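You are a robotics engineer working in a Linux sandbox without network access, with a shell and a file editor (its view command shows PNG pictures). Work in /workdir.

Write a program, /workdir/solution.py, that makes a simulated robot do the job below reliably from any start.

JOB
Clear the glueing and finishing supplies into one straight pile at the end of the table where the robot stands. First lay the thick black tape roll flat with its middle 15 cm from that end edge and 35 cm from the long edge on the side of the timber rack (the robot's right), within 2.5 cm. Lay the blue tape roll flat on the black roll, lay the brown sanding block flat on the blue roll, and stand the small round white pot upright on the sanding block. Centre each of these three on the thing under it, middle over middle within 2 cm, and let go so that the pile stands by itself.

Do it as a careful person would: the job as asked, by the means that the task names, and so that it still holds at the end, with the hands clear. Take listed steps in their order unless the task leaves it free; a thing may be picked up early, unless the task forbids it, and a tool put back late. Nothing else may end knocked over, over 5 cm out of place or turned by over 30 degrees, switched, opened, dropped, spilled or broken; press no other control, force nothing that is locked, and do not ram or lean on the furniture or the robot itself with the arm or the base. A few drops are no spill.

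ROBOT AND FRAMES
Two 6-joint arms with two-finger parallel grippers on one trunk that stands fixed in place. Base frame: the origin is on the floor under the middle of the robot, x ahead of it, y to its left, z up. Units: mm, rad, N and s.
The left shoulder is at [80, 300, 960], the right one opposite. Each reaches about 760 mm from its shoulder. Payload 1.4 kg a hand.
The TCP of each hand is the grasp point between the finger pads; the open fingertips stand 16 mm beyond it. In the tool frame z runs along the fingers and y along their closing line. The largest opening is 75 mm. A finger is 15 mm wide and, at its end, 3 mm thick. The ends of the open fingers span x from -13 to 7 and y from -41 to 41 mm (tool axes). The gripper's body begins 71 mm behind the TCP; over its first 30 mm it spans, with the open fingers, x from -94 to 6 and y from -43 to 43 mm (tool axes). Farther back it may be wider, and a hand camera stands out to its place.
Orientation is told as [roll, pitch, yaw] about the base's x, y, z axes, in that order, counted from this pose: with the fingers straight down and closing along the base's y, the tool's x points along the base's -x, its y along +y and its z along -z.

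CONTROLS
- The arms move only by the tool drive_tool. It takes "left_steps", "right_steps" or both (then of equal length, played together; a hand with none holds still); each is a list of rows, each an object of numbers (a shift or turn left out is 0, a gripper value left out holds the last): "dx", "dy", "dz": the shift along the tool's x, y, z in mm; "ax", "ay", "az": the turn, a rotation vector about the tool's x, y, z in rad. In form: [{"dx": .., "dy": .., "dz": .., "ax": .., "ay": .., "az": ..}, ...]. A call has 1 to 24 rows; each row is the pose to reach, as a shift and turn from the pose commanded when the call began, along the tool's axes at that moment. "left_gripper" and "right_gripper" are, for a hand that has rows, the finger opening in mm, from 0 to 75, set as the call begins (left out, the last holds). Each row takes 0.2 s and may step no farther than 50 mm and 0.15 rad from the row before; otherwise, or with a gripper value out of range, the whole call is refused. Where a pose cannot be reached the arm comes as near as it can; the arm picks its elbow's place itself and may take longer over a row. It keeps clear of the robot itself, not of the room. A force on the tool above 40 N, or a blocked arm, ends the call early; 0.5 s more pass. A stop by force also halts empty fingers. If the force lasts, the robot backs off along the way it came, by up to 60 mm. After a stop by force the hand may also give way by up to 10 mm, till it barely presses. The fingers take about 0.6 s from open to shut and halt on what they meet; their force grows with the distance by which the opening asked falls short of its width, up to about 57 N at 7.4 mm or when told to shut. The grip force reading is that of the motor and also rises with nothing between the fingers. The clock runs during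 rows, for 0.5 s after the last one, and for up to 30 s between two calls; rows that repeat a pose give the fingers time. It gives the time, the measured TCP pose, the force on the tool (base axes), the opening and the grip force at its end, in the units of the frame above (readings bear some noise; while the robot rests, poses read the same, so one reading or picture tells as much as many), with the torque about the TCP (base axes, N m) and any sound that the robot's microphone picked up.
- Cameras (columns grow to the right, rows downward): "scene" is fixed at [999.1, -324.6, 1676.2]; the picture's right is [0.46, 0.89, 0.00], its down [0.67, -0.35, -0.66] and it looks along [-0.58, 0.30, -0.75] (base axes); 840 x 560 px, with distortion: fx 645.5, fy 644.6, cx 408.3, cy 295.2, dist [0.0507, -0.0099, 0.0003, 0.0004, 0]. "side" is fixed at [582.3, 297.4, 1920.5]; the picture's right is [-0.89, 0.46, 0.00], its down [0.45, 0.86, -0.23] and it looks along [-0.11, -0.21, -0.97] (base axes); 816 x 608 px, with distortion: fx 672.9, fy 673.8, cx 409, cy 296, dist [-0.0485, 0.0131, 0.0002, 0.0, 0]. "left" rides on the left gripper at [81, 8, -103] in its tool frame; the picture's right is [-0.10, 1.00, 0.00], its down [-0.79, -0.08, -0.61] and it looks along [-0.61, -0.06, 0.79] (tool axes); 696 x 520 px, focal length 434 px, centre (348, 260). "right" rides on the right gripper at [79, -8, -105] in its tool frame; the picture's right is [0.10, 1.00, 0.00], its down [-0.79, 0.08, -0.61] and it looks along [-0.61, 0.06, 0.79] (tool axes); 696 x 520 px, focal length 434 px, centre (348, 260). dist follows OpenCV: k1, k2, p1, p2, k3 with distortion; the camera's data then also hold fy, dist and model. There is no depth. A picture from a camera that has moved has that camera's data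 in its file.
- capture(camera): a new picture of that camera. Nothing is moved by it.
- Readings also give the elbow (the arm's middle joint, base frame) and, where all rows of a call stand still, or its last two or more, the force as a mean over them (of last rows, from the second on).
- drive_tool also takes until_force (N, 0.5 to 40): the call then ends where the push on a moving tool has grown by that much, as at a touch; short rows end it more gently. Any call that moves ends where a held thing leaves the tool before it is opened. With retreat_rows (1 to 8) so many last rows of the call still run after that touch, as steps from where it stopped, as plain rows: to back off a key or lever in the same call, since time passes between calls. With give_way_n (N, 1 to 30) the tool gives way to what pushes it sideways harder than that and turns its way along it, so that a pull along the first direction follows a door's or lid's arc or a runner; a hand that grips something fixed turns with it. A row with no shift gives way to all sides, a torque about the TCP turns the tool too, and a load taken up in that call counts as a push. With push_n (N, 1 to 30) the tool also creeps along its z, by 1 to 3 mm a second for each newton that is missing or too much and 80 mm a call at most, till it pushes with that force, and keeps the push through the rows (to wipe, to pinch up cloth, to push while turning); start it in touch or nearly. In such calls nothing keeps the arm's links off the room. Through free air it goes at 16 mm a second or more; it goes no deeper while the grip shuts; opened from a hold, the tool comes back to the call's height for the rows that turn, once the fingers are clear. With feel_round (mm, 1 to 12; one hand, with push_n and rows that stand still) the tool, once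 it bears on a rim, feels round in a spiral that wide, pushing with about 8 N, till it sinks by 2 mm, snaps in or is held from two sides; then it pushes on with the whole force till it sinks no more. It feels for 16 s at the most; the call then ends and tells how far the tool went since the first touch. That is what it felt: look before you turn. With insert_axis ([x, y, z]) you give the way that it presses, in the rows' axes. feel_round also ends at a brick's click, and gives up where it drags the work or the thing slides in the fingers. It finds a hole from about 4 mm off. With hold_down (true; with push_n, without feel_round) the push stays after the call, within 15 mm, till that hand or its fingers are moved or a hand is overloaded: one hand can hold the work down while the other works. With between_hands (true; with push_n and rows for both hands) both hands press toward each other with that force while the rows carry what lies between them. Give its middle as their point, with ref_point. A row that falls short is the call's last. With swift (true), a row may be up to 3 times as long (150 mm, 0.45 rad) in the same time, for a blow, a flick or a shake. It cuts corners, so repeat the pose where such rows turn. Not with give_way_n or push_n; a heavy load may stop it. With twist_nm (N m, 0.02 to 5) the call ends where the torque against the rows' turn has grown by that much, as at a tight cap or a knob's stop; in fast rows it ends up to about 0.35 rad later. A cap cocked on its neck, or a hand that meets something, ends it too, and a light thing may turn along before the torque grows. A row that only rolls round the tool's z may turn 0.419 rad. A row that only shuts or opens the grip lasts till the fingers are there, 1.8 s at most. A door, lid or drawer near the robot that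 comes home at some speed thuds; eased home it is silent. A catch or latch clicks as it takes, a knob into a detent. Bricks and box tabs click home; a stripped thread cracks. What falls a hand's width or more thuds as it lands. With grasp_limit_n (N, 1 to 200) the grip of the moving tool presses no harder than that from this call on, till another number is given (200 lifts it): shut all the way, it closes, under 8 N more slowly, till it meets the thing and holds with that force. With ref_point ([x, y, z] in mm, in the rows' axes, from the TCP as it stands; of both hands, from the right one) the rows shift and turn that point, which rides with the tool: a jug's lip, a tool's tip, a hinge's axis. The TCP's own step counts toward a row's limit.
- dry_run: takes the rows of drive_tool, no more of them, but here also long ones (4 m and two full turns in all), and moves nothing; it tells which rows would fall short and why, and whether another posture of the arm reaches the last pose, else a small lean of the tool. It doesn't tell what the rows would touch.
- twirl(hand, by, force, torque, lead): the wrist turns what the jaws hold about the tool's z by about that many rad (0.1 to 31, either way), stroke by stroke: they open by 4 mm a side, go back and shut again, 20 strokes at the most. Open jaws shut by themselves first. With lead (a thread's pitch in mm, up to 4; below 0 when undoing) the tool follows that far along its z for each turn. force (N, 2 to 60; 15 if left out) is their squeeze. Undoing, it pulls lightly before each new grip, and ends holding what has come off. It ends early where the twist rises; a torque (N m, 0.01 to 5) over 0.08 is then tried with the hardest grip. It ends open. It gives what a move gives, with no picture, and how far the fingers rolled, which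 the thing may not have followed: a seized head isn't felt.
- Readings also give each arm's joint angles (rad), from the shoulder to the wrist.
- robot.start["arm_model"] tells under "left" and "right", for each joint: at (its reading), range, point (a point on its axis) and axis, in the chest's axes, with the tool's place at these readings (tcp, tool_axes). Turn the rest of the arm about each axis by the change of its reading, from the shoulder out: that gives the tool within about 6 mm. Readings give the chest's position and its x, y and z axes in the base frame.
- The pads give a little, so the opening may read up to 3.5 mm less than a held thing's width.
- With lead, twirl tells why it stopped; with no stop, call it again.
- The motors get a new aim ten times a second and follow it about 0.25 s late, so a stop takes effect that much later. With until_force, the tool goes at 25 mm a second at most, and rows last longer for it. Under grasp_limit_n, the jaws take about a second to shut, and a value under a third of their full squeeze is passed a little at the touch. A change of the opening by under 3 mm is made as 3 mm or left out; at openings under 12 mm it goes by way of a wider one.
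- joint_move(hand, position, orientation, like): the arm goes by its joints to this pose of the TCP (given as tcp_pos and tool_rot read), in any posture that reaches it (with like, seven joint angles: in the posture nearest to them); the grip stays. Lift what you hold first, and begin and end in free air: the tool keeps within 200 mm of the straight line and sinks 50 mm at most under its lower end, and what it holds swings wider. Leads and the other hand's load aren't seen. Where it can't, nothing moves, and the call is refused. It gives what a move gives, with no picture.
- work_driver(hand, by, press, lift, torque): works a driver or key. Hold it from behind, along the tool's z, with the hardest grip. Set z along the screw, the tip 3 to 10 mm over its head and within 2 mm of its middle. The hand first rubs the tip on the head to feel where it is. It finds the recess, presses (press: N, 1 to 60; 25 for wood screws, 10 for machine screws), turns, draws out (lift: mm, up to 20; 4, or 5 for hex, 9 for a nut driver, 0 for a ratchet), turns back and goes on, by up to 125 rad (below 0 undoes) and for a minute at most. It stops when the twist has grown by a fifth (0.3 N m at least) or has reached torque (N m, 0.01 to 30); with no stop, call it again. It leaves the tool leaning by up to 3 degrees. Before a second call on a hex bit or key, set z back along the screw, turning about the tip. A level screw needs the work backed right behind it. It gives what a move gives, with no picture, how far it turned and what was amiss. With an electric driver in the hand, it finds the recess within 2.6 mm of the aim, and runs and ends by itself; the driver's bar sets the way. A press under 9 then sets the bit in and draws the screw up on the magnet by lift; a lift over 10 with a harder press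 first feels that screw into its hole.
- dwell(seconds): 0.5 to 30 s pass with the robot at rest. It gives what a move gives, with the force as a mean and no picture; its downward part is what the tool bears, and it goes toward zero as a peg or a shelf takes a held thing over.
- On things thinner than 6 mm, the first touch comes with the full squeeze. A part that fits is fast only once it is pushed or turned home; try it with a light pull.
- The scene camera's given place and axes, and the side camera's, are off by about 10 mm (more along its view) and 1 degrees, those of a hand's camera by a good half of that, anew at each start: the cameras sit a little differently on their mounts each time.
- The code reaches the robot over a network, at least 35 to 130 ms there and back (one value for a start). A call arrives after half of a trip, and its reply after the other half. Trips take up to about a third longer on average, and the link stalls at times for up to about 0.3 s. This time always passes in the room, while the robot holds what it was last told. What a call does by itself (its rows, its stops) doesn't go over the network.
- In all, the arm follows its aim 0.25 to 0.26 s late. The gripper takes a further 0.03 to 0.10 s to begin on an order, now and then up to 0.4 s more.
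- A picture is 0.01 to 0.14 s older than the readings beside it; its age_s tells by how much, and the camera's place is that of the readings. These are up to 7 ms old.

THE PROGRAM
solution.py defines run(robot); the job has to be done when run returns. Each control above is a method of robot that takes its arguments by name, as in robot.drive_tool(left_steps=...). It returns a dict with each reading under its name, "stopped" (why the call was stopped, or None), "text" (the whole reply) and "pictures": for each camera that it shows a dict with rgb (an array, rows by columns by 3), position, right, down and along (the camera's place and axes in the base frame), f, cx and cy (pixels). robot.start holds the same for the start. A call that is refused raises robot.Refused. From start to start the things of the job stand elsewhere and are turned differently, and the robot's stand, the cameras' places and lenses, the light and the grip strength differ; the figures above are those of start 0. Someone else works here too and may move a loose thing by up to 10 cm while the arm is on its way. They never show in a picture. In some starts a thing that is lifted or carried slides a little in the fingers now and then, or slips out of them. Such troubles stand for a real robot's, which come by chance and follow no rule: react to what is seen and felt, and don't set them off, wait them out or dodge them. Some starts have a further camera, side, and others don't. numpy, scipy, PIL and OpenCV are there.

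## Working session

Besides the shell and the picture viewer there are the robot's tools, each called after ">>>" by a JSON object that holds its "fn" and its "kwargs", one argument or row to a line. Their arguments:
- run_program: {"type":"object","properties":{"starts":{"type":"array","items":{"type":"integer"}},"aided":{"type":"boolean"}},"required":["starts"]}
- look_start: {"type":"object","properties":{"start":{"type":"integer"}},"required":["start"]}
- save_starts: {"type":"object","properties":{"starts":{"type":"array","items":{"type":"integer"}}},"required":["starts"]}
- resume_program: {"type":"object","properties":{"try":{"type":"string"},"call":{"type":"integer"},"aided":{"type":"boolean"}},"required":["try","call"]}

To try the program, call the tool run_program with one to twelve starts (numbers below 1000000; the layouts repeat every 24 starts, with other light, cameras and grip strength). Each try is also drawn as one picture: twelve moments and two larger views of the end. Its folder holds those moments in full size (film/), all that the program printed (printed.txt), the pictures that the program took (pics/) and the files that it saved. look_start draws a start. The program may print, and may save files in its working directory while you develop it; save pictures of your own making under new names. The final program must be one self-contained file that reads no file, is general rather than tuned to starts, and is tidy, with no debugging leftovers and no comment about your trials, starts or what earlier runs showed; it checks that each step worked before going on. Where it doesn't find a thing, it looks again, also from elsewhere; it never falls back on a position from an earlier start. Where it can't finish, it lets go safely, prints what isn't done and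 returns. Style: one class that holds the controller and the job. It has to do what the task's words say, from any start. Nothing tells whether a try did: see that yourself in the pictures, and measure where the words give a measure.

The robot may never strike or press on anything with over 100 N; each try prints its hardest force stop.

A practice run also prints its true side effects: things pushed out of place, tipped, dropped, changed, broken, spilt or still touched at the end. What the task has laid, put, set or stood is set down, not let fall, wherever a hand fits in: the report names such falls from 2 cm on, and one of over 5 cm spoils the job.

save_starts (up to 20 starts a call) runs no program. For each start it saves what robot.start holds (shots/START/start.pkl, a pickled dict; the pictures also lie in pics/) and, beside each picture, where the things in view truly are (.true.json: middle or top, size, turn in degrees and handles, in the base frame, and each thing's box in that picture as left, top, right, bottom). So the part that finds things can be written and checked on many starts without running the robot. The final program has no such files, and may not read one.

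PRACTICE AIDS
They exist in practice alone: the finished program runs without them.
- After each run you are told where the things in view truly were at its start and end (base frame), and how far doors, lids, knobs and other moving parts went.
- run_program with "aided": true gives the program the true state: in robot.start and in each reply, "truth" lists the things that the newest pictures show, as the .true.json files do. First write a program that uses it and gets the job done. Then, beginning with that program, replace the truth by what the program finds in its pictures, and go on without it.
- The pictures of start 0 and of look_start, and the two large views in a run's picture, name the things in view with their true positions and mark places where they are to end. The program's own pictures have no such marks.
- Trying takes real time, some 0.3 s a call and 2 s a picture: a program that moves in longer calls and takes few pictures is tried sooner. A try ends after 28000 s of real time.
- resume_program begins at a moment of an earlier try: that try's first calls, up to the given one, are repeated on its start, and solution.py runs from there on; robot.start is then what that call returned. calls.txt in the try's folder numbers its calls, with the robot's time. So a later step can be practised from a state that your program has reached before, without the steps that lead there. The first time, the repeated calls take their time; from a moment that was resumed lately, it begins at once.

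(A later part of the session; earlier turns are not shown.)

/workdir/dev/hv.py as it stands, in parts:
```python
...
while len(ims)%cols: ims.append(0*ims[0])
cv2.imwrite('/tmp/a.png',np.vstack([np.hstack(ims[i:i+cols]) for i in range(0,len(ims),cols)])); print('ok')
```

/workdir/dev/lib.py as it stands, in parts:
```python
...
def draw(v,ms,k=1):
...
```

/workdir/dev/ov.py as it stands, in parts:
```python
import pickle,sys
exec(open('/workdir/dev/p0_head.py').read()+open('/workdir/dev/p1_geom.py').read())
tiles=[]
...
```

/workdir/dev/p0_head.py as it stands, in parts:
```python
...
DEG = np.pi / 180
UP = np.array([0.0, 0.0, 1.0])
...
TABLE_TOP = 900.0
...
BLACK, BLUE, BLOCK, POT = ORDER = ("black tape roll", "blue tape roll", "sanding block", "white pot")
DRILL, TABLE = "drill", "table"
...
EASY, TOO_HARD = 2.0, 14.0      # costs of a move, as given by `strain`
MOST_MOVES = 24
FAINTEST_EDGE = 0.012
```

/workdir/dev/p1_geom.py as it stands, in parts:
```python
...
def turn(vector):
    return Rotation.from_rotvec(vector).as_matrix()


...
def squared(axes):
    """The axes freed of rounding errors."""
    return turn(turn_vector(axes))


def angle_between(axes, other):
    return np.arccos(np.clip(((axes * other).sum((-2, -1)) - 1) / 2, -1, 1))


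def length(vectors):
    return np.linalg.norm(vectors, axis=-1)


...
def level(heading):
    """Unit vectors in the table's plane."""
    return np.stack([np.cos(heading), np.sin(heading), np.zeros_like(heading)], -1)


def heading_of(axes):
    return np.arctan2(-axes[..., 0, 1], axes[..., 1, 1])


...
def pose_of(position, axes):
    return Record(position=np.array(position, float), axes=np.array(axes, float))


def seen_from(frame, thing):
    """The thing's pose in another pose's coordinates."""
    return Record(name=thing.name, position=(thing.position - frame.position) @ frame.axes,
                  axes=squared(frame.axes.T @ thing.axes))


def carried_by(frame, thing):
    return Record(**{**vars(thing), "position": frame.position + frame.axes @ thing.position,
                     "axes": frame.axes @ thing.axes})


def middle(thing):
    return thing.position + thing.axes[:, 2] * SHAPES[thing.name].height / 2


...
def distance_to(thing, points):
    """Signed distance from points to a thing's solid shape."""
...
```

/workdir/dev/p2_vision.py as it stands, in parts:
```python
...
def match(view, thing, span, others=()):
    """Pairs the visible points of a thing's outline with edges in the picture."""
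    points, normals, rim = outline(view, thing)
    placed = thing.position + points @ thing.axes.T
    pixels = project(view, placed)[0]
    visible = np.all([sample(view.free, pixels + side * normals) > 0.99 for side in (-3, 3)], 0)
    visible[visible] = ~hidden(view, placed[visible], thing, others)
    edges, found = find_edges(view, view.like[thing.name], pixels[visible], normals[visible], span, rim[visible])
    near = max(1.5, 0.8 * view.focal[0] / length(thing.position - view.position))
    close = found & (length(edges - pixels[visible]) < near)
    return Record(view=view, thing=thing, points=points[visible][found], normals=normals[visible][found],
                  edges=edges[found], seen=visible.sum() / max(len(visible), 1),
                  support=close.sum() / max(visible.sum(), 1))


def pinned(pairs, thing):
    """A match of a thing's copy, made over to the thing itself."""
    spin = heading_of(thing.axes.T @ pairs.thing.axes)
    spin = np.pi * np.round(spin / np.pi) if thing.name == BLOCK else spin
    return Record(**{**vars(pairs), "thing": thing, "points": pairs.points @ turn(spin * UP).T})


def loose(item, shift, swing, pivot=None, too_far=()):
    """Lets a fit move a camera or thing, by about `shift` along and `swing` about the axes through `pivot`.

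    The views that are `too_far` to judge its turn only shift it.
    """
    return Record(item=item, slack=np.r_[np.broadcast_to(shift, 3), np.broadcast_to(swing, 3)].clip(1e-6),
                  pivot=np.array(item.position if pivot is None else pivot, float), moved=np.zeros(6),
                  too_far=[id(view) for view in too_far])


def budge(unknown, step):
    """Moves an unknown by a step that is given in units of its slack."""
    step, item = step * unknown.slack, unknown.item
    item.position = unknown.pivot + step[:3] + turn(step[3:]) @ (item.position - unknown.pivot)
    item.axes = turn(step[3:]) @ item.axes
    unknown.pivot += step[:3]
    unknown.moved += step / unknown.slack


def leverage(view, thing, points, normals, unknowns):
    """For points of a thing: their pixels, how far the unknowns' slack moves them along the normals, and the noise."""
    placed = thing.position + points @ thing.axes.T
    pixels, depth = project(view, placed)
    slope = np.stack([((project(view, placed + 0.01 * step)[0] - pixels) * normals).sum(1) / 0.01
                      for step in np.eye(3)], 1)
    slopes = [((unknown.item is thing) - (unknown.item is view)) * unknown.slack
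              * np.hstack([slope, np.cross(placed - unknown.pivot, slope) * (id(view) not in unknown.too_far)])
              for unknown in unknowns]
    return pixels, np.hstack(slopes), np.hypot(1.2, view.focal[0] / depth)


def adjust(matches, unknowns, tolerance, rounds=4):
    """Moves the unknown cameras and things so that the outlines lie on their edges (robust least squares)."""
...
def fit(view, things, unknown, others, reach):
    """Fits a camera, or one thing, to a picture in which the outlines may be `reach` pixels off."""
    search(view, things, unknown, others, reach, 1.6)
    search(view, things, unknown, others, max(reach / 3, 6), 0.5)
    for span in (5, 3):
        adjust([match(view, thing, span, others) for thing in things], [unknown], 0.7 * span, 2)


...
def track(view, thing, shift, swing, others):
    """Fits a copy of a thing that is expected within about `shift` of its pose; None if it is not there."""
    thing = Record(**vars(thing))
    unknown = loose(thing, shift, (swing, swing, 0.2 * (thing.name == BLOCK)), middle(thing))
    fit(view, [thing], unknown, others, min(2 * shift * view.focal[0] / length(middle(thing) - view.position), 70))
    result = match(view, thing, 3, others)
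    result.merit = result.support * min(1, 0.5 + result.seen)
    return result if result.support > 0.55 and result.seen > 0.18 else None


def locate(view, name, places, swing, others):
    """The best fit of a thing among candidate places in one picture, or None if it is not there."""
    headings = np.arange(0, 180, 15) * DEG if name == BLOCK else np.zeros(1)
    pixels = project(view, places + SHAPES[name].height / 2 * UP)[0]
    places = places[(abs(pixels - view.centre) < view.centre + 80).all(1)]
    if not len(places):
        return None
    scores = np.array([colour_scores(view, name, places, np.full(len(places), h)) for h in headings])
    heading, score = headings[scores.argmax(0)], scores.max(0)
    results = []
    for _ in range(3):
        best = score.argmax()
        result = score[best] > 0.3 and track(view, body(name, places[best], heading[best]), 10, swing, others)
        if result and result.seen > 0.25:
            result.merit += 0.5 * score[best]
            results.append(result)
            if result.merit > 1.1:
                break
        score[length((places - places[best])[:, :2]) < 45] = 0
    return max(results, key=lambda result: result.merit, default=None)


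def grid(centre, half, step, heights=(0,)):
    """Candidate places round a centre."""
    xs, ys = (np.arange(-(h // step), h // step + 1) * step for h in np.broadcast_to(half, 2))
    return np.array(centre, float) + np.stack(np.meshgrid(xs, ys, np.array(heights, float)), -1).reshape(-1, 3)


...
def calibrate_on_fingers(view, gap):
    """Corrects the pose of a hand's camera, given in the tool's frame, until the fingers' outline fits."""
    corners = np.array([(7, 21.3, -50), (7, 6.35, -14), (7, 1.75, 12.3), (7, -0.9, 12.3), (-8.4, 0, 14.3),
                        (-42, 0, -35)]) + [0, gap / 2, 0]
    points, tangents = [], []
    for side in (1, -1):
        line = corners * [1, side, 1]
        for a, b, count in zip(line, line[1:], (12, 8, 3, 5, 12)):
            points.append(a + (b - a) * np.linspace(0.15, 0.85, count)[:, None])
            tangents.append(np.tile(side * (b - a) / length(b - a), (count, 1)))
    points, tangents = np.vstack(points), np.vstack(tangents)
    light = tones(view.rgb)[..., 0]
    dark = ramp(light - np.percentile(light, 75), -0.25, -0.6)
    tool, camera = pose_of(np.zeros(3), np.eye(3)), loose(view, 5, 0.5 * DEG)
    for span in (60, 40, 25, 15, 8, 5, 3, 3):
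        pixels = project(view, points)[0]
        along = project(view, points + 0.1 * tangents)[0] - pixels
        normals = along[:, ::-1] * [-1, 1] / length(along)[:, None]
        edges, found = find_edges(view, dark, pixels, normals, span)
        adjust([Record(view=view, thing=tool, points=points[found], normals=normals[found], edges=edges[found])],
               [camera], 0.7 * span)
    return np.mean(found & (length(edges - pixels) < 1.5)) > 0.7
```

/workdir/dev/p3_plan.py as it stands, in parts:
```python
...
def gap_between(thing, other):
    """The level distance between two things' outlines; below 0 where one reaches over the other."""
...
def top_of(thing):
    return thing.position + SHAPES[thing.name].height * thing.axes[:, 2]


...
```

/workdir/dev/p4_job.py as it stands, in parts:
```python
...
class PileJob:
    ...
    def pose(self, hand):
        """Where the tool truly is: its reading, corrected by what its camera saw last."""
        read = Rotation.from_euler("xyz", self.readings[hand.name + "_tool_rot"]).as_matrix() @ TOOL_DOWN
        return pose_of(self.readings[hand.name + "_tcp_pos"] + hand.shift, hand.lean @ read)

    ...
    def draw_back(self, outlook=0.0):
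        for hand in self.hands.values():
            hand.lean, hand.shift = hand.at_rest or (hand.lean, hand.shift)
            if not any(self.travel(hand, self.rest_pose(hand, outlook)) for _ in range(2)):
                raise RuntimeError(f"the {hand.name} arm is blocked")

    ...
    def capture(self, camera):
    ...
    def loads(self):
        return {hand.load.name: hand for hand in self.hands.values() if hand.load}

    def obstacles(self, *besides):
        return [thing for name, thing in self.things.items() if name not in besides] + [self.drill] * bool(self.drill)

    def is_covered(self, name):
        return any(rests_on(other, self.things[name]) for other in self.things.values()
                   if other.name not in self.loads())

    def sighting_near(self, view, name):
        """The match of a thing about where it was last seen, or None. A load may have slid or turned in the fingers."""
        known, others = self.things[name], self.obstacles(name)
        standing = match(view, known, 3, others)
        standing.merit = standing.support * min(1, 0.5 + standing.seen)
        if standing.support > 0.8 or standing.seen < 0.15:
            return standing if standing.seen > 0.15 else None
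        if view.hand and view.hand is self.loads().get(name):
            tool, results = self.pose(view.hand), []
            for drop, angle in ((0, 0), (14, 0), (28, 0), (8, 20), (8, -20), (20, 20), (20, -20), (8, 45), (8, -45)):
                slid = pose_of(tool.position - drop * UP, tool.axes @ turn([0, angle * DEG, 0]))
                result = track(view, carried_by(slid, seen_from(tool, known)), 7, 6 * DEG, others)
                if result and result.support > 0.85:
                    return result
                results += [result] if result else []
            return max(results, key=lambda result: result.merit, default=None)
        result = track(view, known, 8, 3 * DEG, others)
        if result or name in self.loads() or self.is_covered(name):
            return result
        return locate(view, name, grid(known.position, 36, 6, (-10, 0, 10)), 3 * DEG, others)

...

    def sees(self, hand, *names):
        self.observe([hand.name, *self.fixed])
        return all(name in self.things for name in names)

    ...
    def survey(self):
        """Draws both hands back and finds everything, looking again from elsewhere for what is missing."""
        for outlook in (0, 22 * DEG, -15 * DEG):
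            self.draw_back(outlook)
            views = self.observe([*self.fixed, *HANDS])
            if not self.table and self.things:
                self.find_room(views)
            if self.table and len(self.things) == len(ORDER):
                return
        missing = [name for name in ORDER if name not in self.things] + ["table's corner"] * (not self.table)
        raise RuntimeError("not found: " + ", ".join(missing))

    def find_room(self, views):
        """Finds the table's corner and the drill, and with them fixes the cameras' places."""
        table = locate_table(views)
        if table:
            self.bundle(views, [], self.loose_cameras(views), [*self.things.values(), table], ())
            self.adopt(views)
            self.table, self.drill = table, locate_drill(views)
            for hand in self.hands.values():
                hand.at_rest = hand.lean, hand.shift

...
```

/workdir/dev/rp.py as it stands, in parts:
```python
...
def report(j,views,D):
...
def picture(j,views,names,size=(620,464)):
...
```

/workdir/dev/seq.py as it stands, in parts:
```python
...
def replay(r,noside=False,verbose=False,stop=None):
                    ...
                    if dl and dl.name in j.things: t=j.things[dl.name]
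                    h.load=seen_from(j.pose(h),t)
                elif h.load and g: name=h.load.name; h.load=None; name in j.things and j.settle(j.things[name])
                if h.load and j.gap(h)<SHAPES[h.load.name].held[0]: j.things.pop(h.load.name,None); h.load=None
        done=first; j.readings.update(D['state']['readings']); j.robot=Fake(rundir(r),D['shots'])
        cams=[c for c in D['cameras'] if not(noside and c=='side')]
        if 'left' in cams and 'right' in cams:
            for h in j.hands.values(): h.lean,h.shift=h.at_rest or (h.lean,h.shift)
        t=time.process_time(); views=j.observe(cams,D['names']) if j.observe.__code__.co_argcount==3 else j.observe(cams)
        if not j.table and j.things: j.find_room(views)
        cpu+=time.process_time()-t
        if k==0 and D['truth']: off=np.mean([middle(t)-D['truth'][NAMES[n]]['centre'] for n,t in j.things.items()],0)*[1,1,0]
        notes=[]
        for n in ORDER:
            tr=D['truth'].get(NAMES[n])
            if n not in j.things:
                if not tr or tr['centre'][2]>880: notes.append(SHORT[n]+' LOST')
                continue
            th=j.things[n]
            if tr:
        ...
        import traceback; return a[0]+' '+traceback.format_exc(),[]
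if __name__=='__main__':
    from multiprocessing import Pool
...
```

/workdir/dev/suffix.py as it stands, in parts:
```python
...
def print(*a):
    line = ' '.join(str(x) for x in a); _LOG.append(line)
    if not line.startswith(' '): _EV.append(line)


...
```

```bash
cd /workdir/dev; cat > sv.py <<'EOF'
# sequential replay up to an observation, all views drawn: sv.py [-n] run:start/obs ...
from seq import *
ims=[]
for a in [a for a in sys.argv[1:] if a[0]!='-']:
    r,k=a.split('/'); j,views,D=replay(r,'-n' in sys.argv,False,int(k)); D['names']=ORDER
    print(a,report(j,views,D))
    for v in views:
        ms=[match(v,t,4,j.obstacles()) for t in j.things.values()]
        im=cv2.resize(draw(v,ms,2),(640,460),interpolation=cv2.INTER_AREA)
        im=(im[::-1,::-1] if v.hand else im).copy(); cv2.putText(im,a+' '+v.camera,(5,20),0,0.7,(0,255,255),2); ims.append(im)
cols=3
while len(ims)%cols: ims.append(0*ims[0])
cv2.imwrite('/tmp/a.png',np.vstack([np.hstack(ims[i:i+cols]) for i in range(0,len(ims),cols)])); print('ok')
EOF
python3 sv.py 7:4/0 7:4/14
```

```text
7:4/0 r lean[-0.1  2.2  0. ] shift[ 1.5 -0.8  2.5] l lean[-1.5 -1.3  1.3] shift[-1.7 -3.3  4.1]
    black [639.1 -45.  924. ] tilt [-0. -0.] ERR[ 1.1 -2.  -0. ] true tilt 0 sc 1.00/1.00 si 0.90/1.00 ri 0.06/0.41 le 0.86/0.48
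    blue [639.7 136.8 912.5] tilt [ 0. -0.] ERR[ 1.7 -2.2  0.5] true tilt 0 sc 0.53/0.73 si 1.00/1.00 ri 0.02/0.35 le 0.99/1.00
    block [480.5 236.2 915. ] tilt [ 0. -0.] ERR[ 1.5 -1.8 -0. ] true tilt 0 sc 0.00/0.04 si 1.00/1.00 ri 0.00/0.00 le 0.94/1.00
    pot [ 578.8 -183.   922.5] tilt [-0. -0.] ERR[ 0.8 -2.  -0.5] true tilt 0 sc 0.99/1.00 si 0.98/1.00 ri 0.28/1.00 le 1.00/0.82
7:4/14 l lean[-1.3  0.5 -0. ] shift[-0.9 -0.3  2.6]
    black [560.4 -14.7 924. ] tilt [ 0. -0.] ERR[ 0.4 -1.7 -0. ] true tilt 0 le 0.63/0.42 sc 0.97/0.62 si 0.86/1.00
    blue [640.  137.1 912.5] tilt [ 0. -0.] ERR[ 2.  -1.9  0.5] true tilt 0 le 0.82/0.77 sc 1.00/0.50 si 0.98/0.53
    block [ 800.  -386.7  915. ] tilt [ 0. -0.] ERR[ 321.  -624.7    0. ] true tilt 0 le 0.56/1.00 sc 0.19/1.00 si 0.00/0.42
    pot [ 578.8 -182.9  922.5] tilt [-0. -0.] ERR[ 0.8 -1.9 -0.5] true tilt 0 le 0.00/0.00 sc 1.00/1.00 si 0.98/1.00
ok
```

View /tmp/a.png

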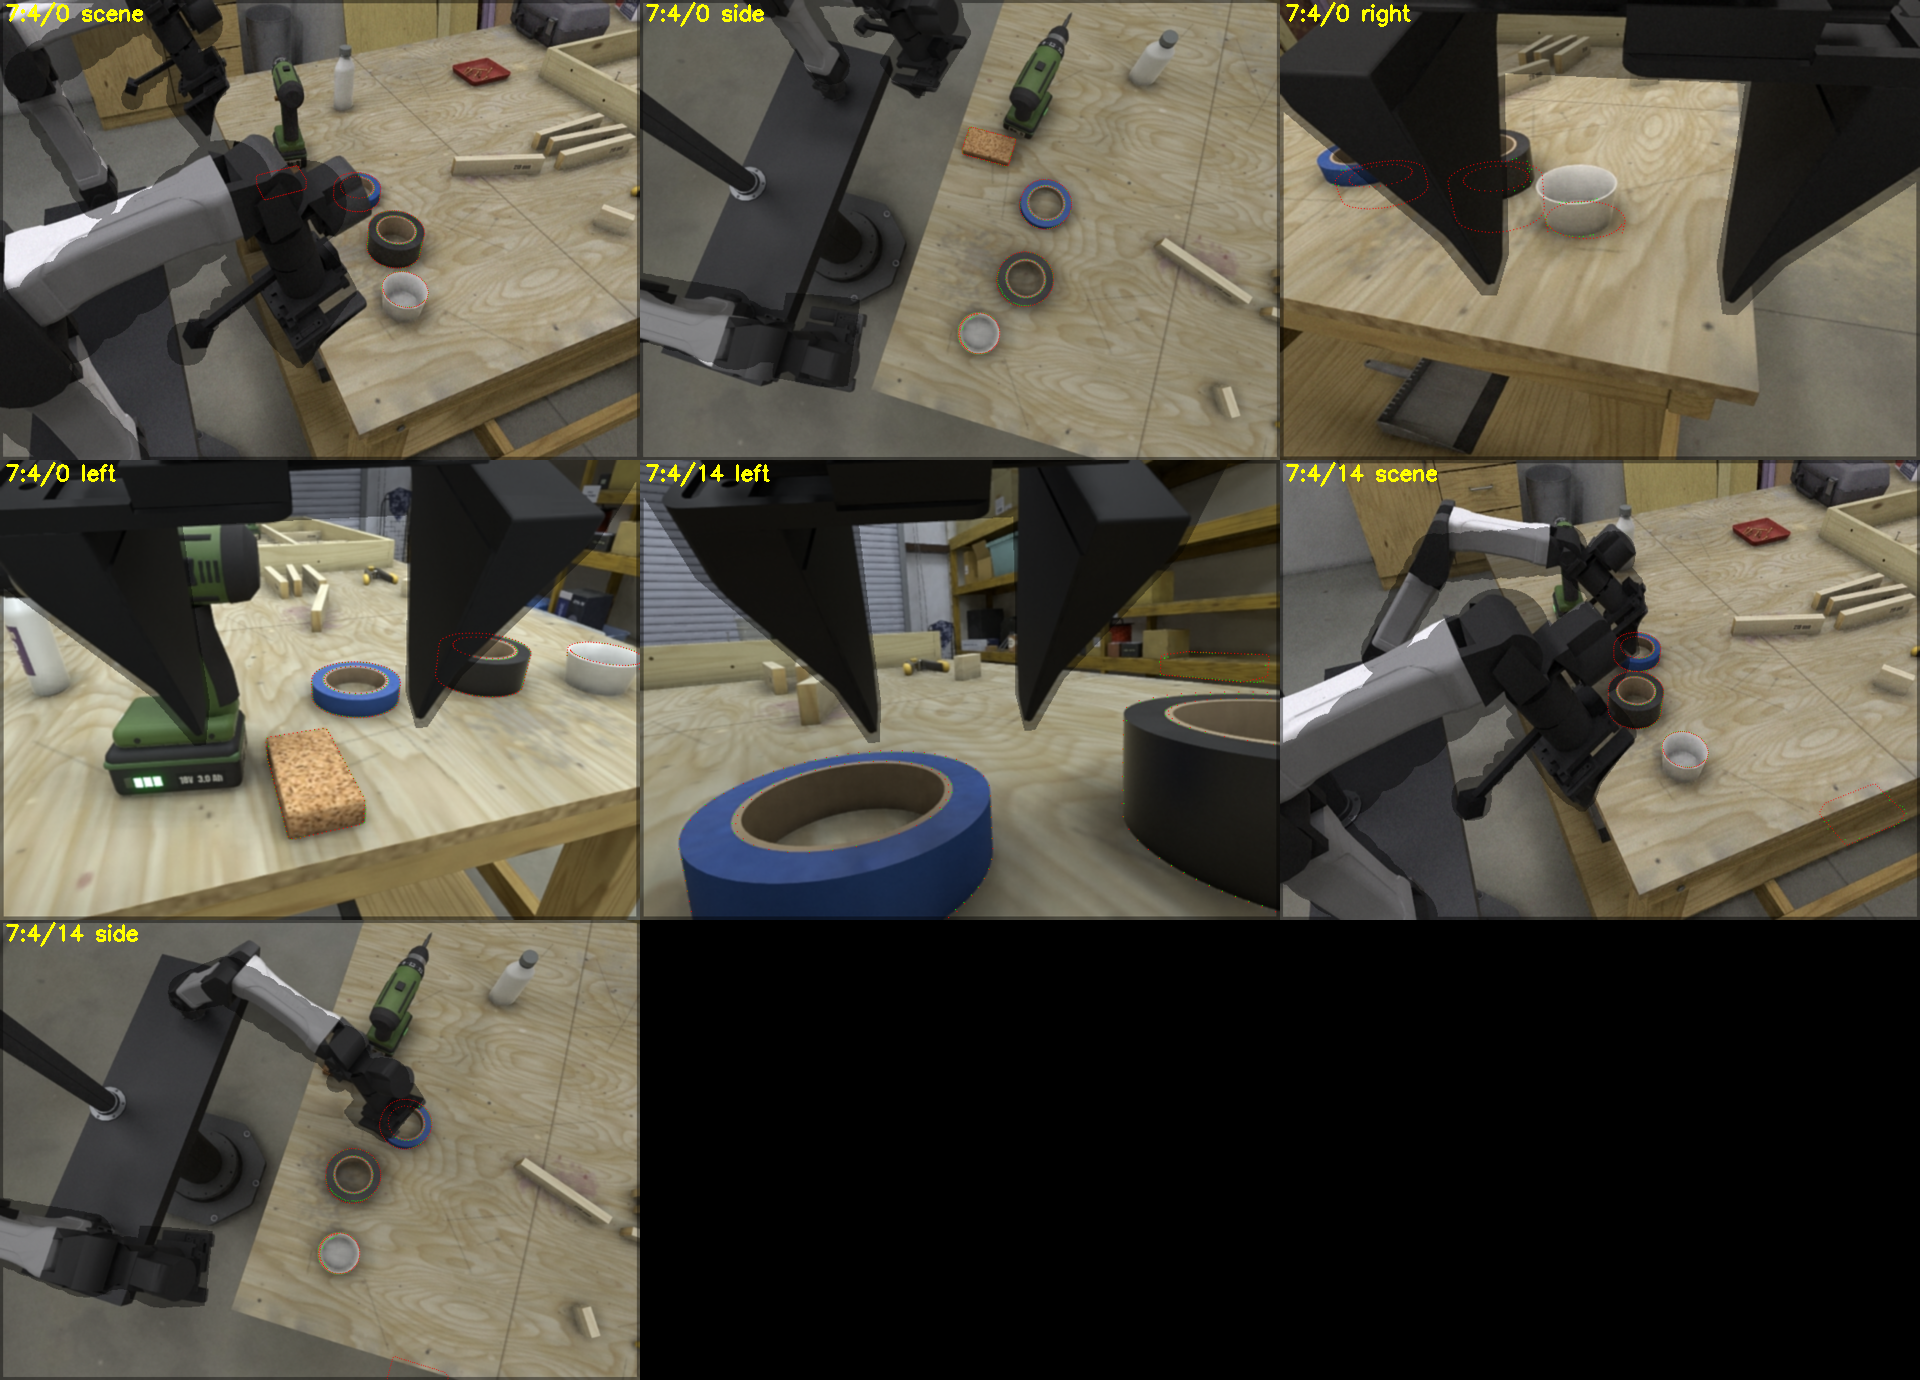

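```bash
cd /workdir/dev; cat > sh.py <<'EOF'
# sequential replay, hand view only (or /camera): sh.py [-n] run:start/obs[,obs..] ...
from seq import *
from multiprocessing import Pool
def one(a):
    r,k,*c=a.split('/'); j,views,D=replay(r,'-n' in sys.argv,False,int(k)); D['names']=ORDER
    v=[v for v in views if (v.camera==c[0] if c else v.hand)][0]
    ms=[match(v,t,4,j.obstacles()) for t in j.things.values()]
    im=cv2.resize(draw(v,ms,2),(640,478),interpolation=cv2.INTER_AREA); im=(255*(im/255.)**0.75).astype(np.uint8)
    im=(im[::-1,::-1] if v.hand else im).copy(); cv2.putText(im,a+' '+v.camera,(5,20),0,0.7,(0,255,255),2)
    return im,a+' '+report(j,views,D)
if __name__=='__main__':
    res=Pool().map(one,[a for a in sys.argv[1:] if a[0]!='-'],1); ims=[r[0] for r in res]
    if '-v' in sys.argv: [print(r[1]) for r in res]
    cols=min(3,len(ims))
    while len(ims)%cols: ims.append(0*ims[0])
    cv2.imwrite('/tmp/a.png',np.vstack([np.hstack(ims[i:i+cols]) for i in range(0,len(ims),cols)])); print('ok')
EOF
python3 sh.py 6:1/29 6:23/31 7:9/31 6:8/7 7:13/6 7:12/9 6:23/22 6:8/43 7:9/49
```

```text
ok
```

View /tmp/a.png

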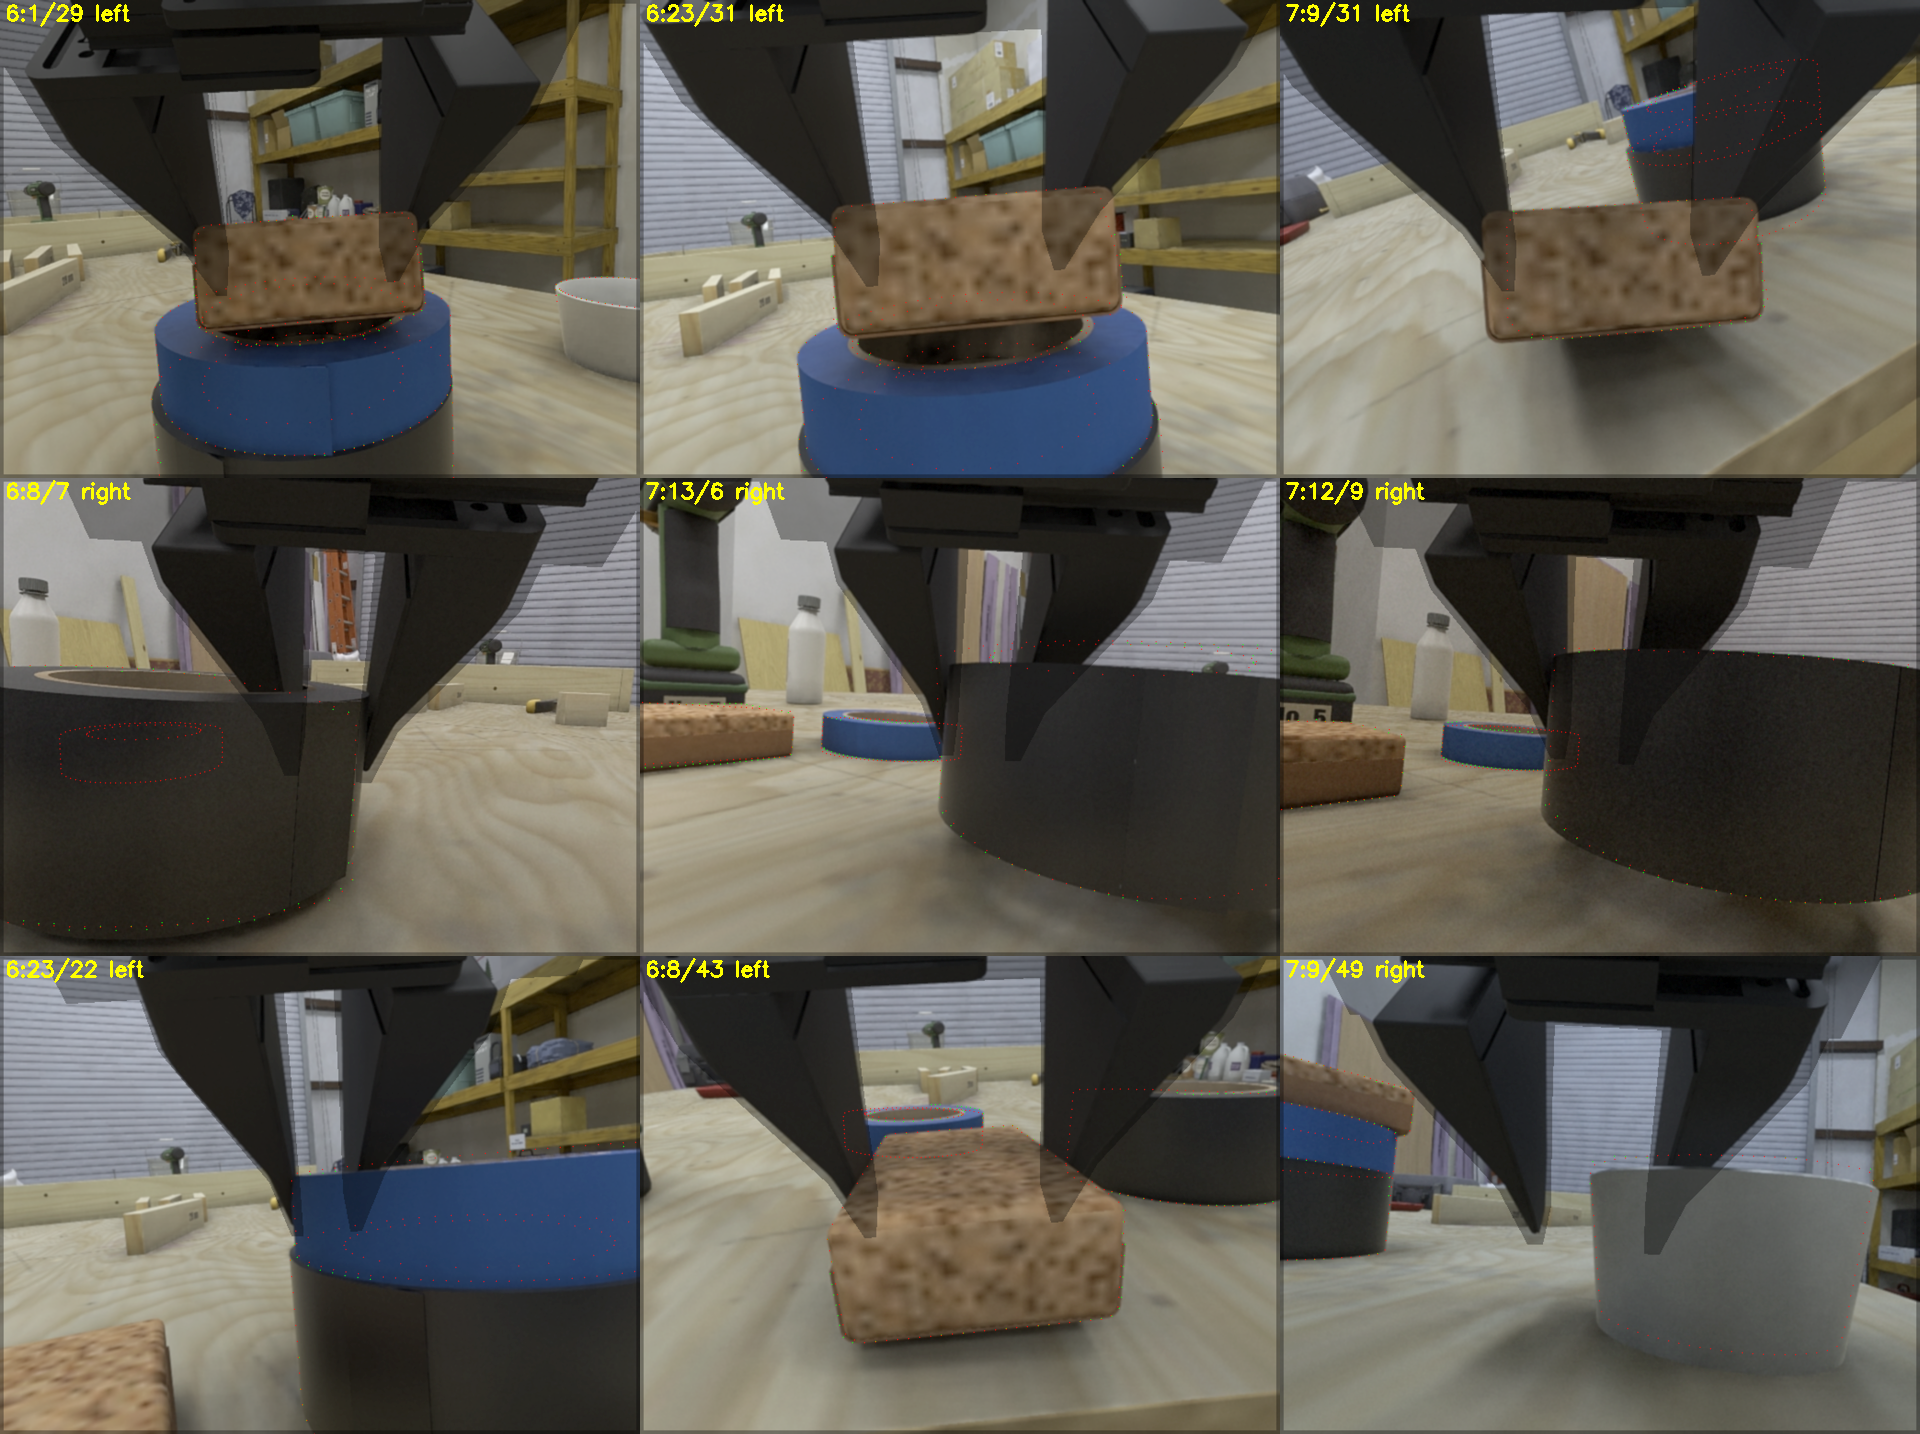

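```bash
cd /workdir/dev; cp p2_vision.py old/p2_b.py; cp p4_job.py old/p4_b.py; python3 - <<'EOF'
import re
p=open('p2_vision.py').read()
def rep(s,a,b):
    assert s.count(a)==1,(s.count(a),a); return s.replace(a,b)
p=rep(p,'''    return Record(view=view, thing=thing, points=points[visible][found], normals=normals[visible][found],
                  edges=edges[found], seen=visible.sum() / max(len(visible), 1),
                  support=close.sum() / max(visible.sum(), 1))
''','''    seen, support = visible.sum() / max(len(visible), 1), close.sum() / max(visible.sum(), 1)
    return Record(view=view, thing=thing, points=points[visible][found], normals=normals[visible][found],
                  edges=edges[found], seen=seen, support=support, merit=support * min(1, 0.5 + seen),
                  good=support > 0.55 and seen > 0.18)
''')
p=rep(p,'''def loose(item, shift, swing, pivot=None, too_far=()):
    """Lets a fit move a camera or thing, by about `shift` along and `swing` about the axes through `pivot`.

    The views that are `too_far` to judge its turn only shift it.
    """
    return Record(item=item, slack=np.r_[np.broadcast_to(shift, 3), np.broadcast_to(swing, 3)].clip(1e-6),
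                  pivot=np.array(item.position if pivot is None else pivot, float), moved=np.zeros(6),
                  too_far=[id(view) for view in too_far])
''','''def loose(items, shift, swing, pivot):
    """Lets a fit move cameras or things as one, by about `shift` along and `swing` about the axes through `pivot`."""
    return Record(items=items, slack=np.r_[np.broadcast_to(shift, 3), np.broadcast_to(swing, 3)].clip(1e-6),
                  pivot=np.array(pivot, float), moved=np.zeros(6))
''')
p=rep(p,'''    step, item = step * unknown.slack, unknown.item
    item.position = unknown.pivot + step[:3] + turn(step[3:]) @ (item.position - unknown.pivot)
    item.axes = turn(step[3:]) @ item.axes
''','''    step = step * unknown.slack
    for item in unknown.items:
        item.position = unknown.pivot + step[:3] + turn(step[3:]) @ (item.position - unknown.pivot)
        item.axes = turn(step[3:]) @ item.axes
''')
p=rep(p,'''    slopes = [((unknown.item is thing) - (unknown.item is view)) * unknown.slack
              * np.hstack([slope, np.cross(placed - unknown.pivot, slope) * (id(view) not in unknown.too_far)])
              for unknown in unknowns]
''','''    slopes = [sum((item is thing) - (item is view) for item in unknown.items) * unknown.slack
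              * np.hstack([slope, np.cross(placed - unknown.pivot, slope)]) for unknown in unknowns]
''')
p=rep(p,'''    """Fits a copy of a thing that is expected within about `shift` of its pose; None if it is not there."""
    thing = Record(**vars(thing))
    unknown = loose(thing, shift, (swing, swing, 0.2 * (thing.name == BLOCK)), middle(thing))
    fit(view, [thing], unknown, others, min(2 * shift * view.focal[0] / length(middle(thing) - view.position), 70))
    result = match(view, thing, 3, others)
    result.merit = result.support * min(1, 0.5 + result.seen)
    return result if result.support > 0.55 and result.seen > 0.18 else None
''','''    """Fits a copy of a thing that is expected within about `shift` of its pose, and returns its match."""
    thing = Record(**vars(thing))
    unknown = loose([thing], shift, (swing, swing, 0.2 * (thing.name == BLOCK)), middle(thing))
    fit(view, [thing], unknown, others, min(2 * shift * view.focal[0] / length(middle(thing) - view.position), 70))
    return match(view, thing, 3, others)
''')
p=rep(p,"if result and result.seen > 0.25:","if result and result.good and result.seen > 0.25:")
p=rep(p,"loose(view, 5, 0.5 * DEG)","loose([view], 5, 0.5 * DEG, view.position)")
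open('p2_vision.py','w').write(p)

p=open('p4_job.py').read()
a=p.index('    def sighting_near('); b=p.index('    def sees(')
p=p[:a]+'''    def align(self, view):
        """Corrects a hand's pose until the resting things lie on their edges in its picture."""
        doubt = 1 if view.hand.at_rest else 2
        unknown = loose([view], 6 * doubt, 2 * DEG * doubt, self.pose(view.hand).position)
        resting = [thing for thing in self.things.values() if thing.name not in self.loads()]
        fit(view, resting, unknown, self.obstacles(), 60 * doubt)
        self.adopt(view)

    def follow_load(self, view):
        """Finds out from a hand's picture whether its load has slid or turned in the fingers."""
        hand, tool = view.hand, self.pose(view.hand)
        others = self.obstacles(hand.load.name)
        best = match(view, self.things[hand.load.name], 3, others)
        best.merit += 0.06
        for drop, angle in SLIDES:
            if best.merit > 0.85:
                break
            slid = pose_of(tool.position - drop * UP, tool.axes @ turn([0, angle * DEG, 0]))
            result = track(view, carried_by(slid, hand.load), 6, 3 * DEG, others)
            load = seen_from(tool, result.thing)
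            creep = length(load.position @ load.axes - hand.load.position @ hand.load.axes)
            result.merit -= 0.004 * (creep + angle_between(load.axes, hand.load.axes) / DEG)
            best = max(best, result, key=lambda pairs: pairs.merit)
        if best.good:
            hand.load, self.things[hand.load.name] = seen_from(tool, best.thing), Record(**vars(best.thing))

    def sighting_near(self, view, name):
        """The match of a thing about where it was last seen, or None."""
        known, others = self.things[name], self.obstacles(name)
        result = match(view, known, 3, others)
        if result.support < 0.8 and result.seen > 0.15:
            result = track(view, known, 8, 3 * DEG, others)
            if not (result.good or name in self.loads() or self.is_covered(name)):
                return locate(view, name, grid(known.position, 36, 6, (-10, 0, 10)), 3 * DEG, others)
        return result if result.good else None

    def sightings(self, views, name):
        """A thing's matches in the pictures. If it should show but is found nowhere, it is forgotten."""
        if name not in self.things:
            return self.sightings_within(views, name, grid((630, 0, TABLE_TOP), (230, 520), 8))
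        known = self.things[name]
        found = [self.sighting_near(view, name) for view in views if not (view.hand and name in self.loads())]
        found = [result for result in found if result]
        if found or name in self.loads():
            return found
        shows = max(match(view, known, 3, self.obstacles()).seen for view in views) > 0.33
        if shows or not self.is_covered(name):
            found = self.sightings_within(views, name, grid([*known.position[:2], TABLE_TOP], 128, 8))
        if shows and not found:
            del self.things[name]
        return found

    def sightings_within(self, views, name, places):
        """Searches places on the table and the tops of the others for a thing; keeps the matches that agree best."""
        others, best, most = self.obstacles(name), [], 0.4
        if self.table:
            places = np.vstack([places[distance_to(self.table, places) < 1]]
                               + [grid(top_of(other), 48, 8) for other in others if other.name != DRILL])
        found = [locate(view, name, places, 3 * DEG if view.hand or self.table else DEG, others) for view in views]
        for leader in filter(None, found):
            agree = [bool(result) and length(result.thing.position - leader.thing.position) < 60 for result in found]
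            merit = sum(result.merit if agrees else -0.5 * match(view, leader.thing, 3, others).seen
                        for view, result, agrees in zip(views, found, agree)) - 0.1 * bool(leader.view.hand)
            if merit > most:
                best, most = [result for result, agrees in zip(found, agree) if agrees], merit
                self.things[name] = Record(**vars(leader.thing))
        return best

    def settle(self, thing):
        """Takes a thing to lie flat on the table or on the thing under it."""
        heights = [TABLE_TOP] + [top_of(other)[2] for other in self.obstacles(thing.name, *self.loads())
                                 if other.name != DRILL and self.table and gap_between(thing, other) < 0]
        height = min(heights, key=lambda z: abs(z - thing.position[2]))
        thing.position, thing.axes = np.array([*middle(thing)[:2], height]), turn(heading_of(thing.axes) * UP)

    def agreement(self, views, thing):
        """The share of a thing's visible outlines that lies on edges."""
        matches = [match(view, thing, 3, self.obstacles()) for view in views]
        return np.average([pairs.support for pairs in matches] + [1], weights=[pairs.seen for pairs in matches] + [0.2])

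    def observe(self, cameras):
        """Takes pictures and fits the hands and the things to all of them."""
        views = [self.capture(camera) for camera in cameras]
        for view in views:
            if view.hand and view.hand.load:
                self.adopt(view)
                self.follow_load(view)
            if view.hand:
                self.align(view)
        found = {name: self.sightings(views, name) for name in ORDER[::-1]}
        seen = [self.things[name] for name in ORDER if found[name]]
        matches = [pinned(result, thing) for thing in seen for result in found[thing.name]]
        resting = [thing for thing in seen if thing.name not in self.loads()]
        for thing in resting:
            self.settle(thing)
        if seen:
            self.bundle(views, matches, seen, self.loose_cameras(views) + [sliding(thing) for thing in resting])
        for thing in resting if self.table else ():
            flat, agreement = Record(**vars(thing)), self.agreement(views, thing)
            if agreement < 0.6 and not self.is_covered(thing.name):
                self.bundle(views, matches, [thing], [loose([thing], 15, 8 * DEG, middle(thing))])
                if self.agreement(views, thing) < agreement + 0.2:
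                    vars(thing).update(vars(flat))
        return views

    def loose_cameras(self, views):
        """The cameras as unknowns: the hands', each with its load, always; the fixed ones until the room is known."""
        return [loose([view] + [self.things[name] for name, hand in self.loads().items() if hand is view.hand],
                      6, 2 * DEG, self.pose(view.hand).position) if view.hand else
                loose([view], 7, 0.5 * DEG, view.position) for view in views if view.hand or not self.table]

    def bundle(self, views, matches, things, unknowns):
        """Fits the unknowns together, first to the given matches and then to new ones of the things."""
        for tolerance in (60, 15, 4):
            adjust(matches, unknowns, tolerance, 2)
        for span in (6, 3):
            matches = [match(view, thing, span, self.obstacles()) for view in views for thing in things]
            adjust([pairs for pairs in matches if len(pairs.points) >= 10], unknowns, 0.7 * span, 2)
        for view in views:
            self.adopt(view)

    def adopt(self, view):
        """Keeps a fitted camera pose: a fixed one as it is, a hand's as a correction to its readings."""
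        hand = view.hand
        if not hand:
            self.fixed[view.camera] = pose_of(view.position, view.axes)
            return
        before, axes = self.pose(hand), view.axes @ hand.mount.axes.T
        hand.lean = squared(axes @ before.axes.T @ hand.lean)
        hand.shift = hand.shift + view.position - axes @ hand.mount.position - before.position
        if hand.load:
            vars(self.things[hand.load.name]).update(vars(carried_by(self.pose(hand), hand.load)))

'''+p[b:]
p=rep(p,'''            self.draw_back(outlook)
            views =''','''            self.draw_back(outlook)
            if not self.things:
                self.observe(self.fixed)
            views =''')
p=rep(p,'''            self.bundle(views, [], self.loose_cameras(views), [*self.things.values(), table], ())
            self.adopt(views)
''','''            things = [*self.things.values(), table]
            self.bundle(views, [], things, self.loose_cameras(views) + [sliding(thing) for thing in things])
''')
open('p4_job.py','w').write(p)

p=open('p2_vision.py').read()
p=rep(p,'''def budge(''','''def sliding(thing):
    """Lets a fit move a thing on its level."""
    return loose([thing], (15, 15, 0), (0, 0, 8 * DEG * (thing.name in (BLOCK, TABLE))), thing.position)


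def budge(''')
open('p2_vision.py','w').write(p)
p=open('p0_head.py').read()
p=rep(p,'''MOST_MOVES = 24
''','''# How a load may have moved in the fingers: (mm down, degrees about the closing line).
SLIDES = [(drop, angle) for angle in (0, 12, -12, 25, -25, 42, -42) for drop in (0, 13, 26)]
MOST_MOVES = 24
''')
open('p0_head.py','w').write(p)
p=open('seq.py').read()
p=rep(p,"        t=time.process_time(); views=j.observe(cams,D['names']) if j.observe.__code__.co_argcount==3 else j.observe(cams)\n","        t=time.process_time()\n        if not j.things and len(cams)>len(j.fixed): j.observe(j.fixed)\n        views=j.observe(cams)\n")
p=rep(p,"        if not j.table and j.things: j.find_room(views)","        if not j.table and j.things and len(cams)>len(j.fixed): j.find_room(views)")
open('seq.py','w').write(p)
EOF
cat lib.py | head -30; time python3 seq.py 7:4 6:1 6:23 7:13 2>&1 | tail -40
```

```text
import pickle,sys,json,glob,os,time
for _f in sorted(glob.glob('/workdir/dev/p[0-4]_*.py')): exec(compile(open(_f).read(),_f,'exec'))
NAMES={BLACK:'duct tape',BLUE:'masking tape',BLOCK:'sanding block',POT:'glue pot'}
STARTS=sorted(int(p.split('/')[-2]) for p in glob.glob('/workdir/shots/*/start.pkl'))
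def load(s):
    d=pickle.load(open(f'/workdir/shots/{s}/start.pkl','rb')); th={}
    for f in glob.glob(f'/workdir/shots/{s}/pics/*.true.json'):
        for t in json.load(open(f))['things']: th[t['name']]=t
    return d,truth_bodies(th)
def truth_bodies(th):
    T={n:body(n,[*th[m]['centre'][:2],th[m]['foot_top_z'][0]],th[m]['yaw']*DEG*(n==BLOCK)) for n,m in NAMES.items() if m in th}
    if 'number 5 battery pack' in th: b=th['number 5 battery pack']; T[DRILL]=body(DRILL,[*b['centre'][:2],900],b['yaw']*DEG)
    if 'near table end' in th: e=th['near table end']['top']; T[TABLE]=body(TABLE,[e[0]-140,e[1]-450,900])
    return T
def toolpose(d,h): return pose_of(d[h+'_tcp_pos'],Rotation.from_euler('xyz',d[h+'_tool_rot']).as_matrix()@TOOL_DOWN)
def campose(p): return pose_of(p['position'],np.array([p['right'],p['down'],p['along']]).T)
def fixedview(d,c):
    p=d['pictures'][c]; v=view_of(p,campose(p))
    for h in HANDS:
        t=toolpose(d,h); arm=arm_dimensions(d['arm_model'][h],np.array(d['chest position']))
        _,B,r=posture(arm,t.position[None],t.axes[None])
        mask_out(v,[t.position+q@t.axes.T for q in finger_parts(75)+[palm_part(75)]],B[0],r)
    v.like=likeness(v,table_tone(v)); return v
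def draw(v,ms,k=1):
    im=np.clip(v.rgb*(0.6+0.4*v.free[...,None]),0,255).astype(np.uint8)
    im=cv2.resize(im,None,fx=k,fy=k,interpolation=cv2.INTER_CUBIC)
    for m in ms:
        if m is None: continue
        for p in m.edges: cv2.circle(im,tuple(((p+.5)*k).astype(int).tolist()),1,(0,255,0),-1)
        pts=outline(v,m.thing)[0]
7:4: 54 obs, 5 bad, cpu 0.7/obs, err 1.2
  obs5  black ri 0.29/0.41; blue ri 0.04/0.82
  obs22  pot le 0.39/0.86
  obs38  pot* err[-5.8  8.1 -2.5] tilt 3/5
  obs39  pot* err[-5.9  7.9 -2.8] tilt 3/5
6:1: 40 obs, 0 bad, cpu 0.7/obs, err 0.8
6:23: 54 obs, 4 bad, cpu 0.6/obs, err 0.7
  obs31  blue le 0.37/0.42
  obs32  blue le 0.44/0.53
  obs33  blue le 0.27/0.45
  obs35  blue le 0.43/0.48
7:13: 40 obs, 3 bad, cpu 0.6/obs, err 1.3
  obs6  blue ri 0.27/0.75
  obs16  black le 0.09/0.28
  obs32  pot ri 0.29/0.88
real	1m6.842s
user	2m7.696s
sys	0m1.466s
```

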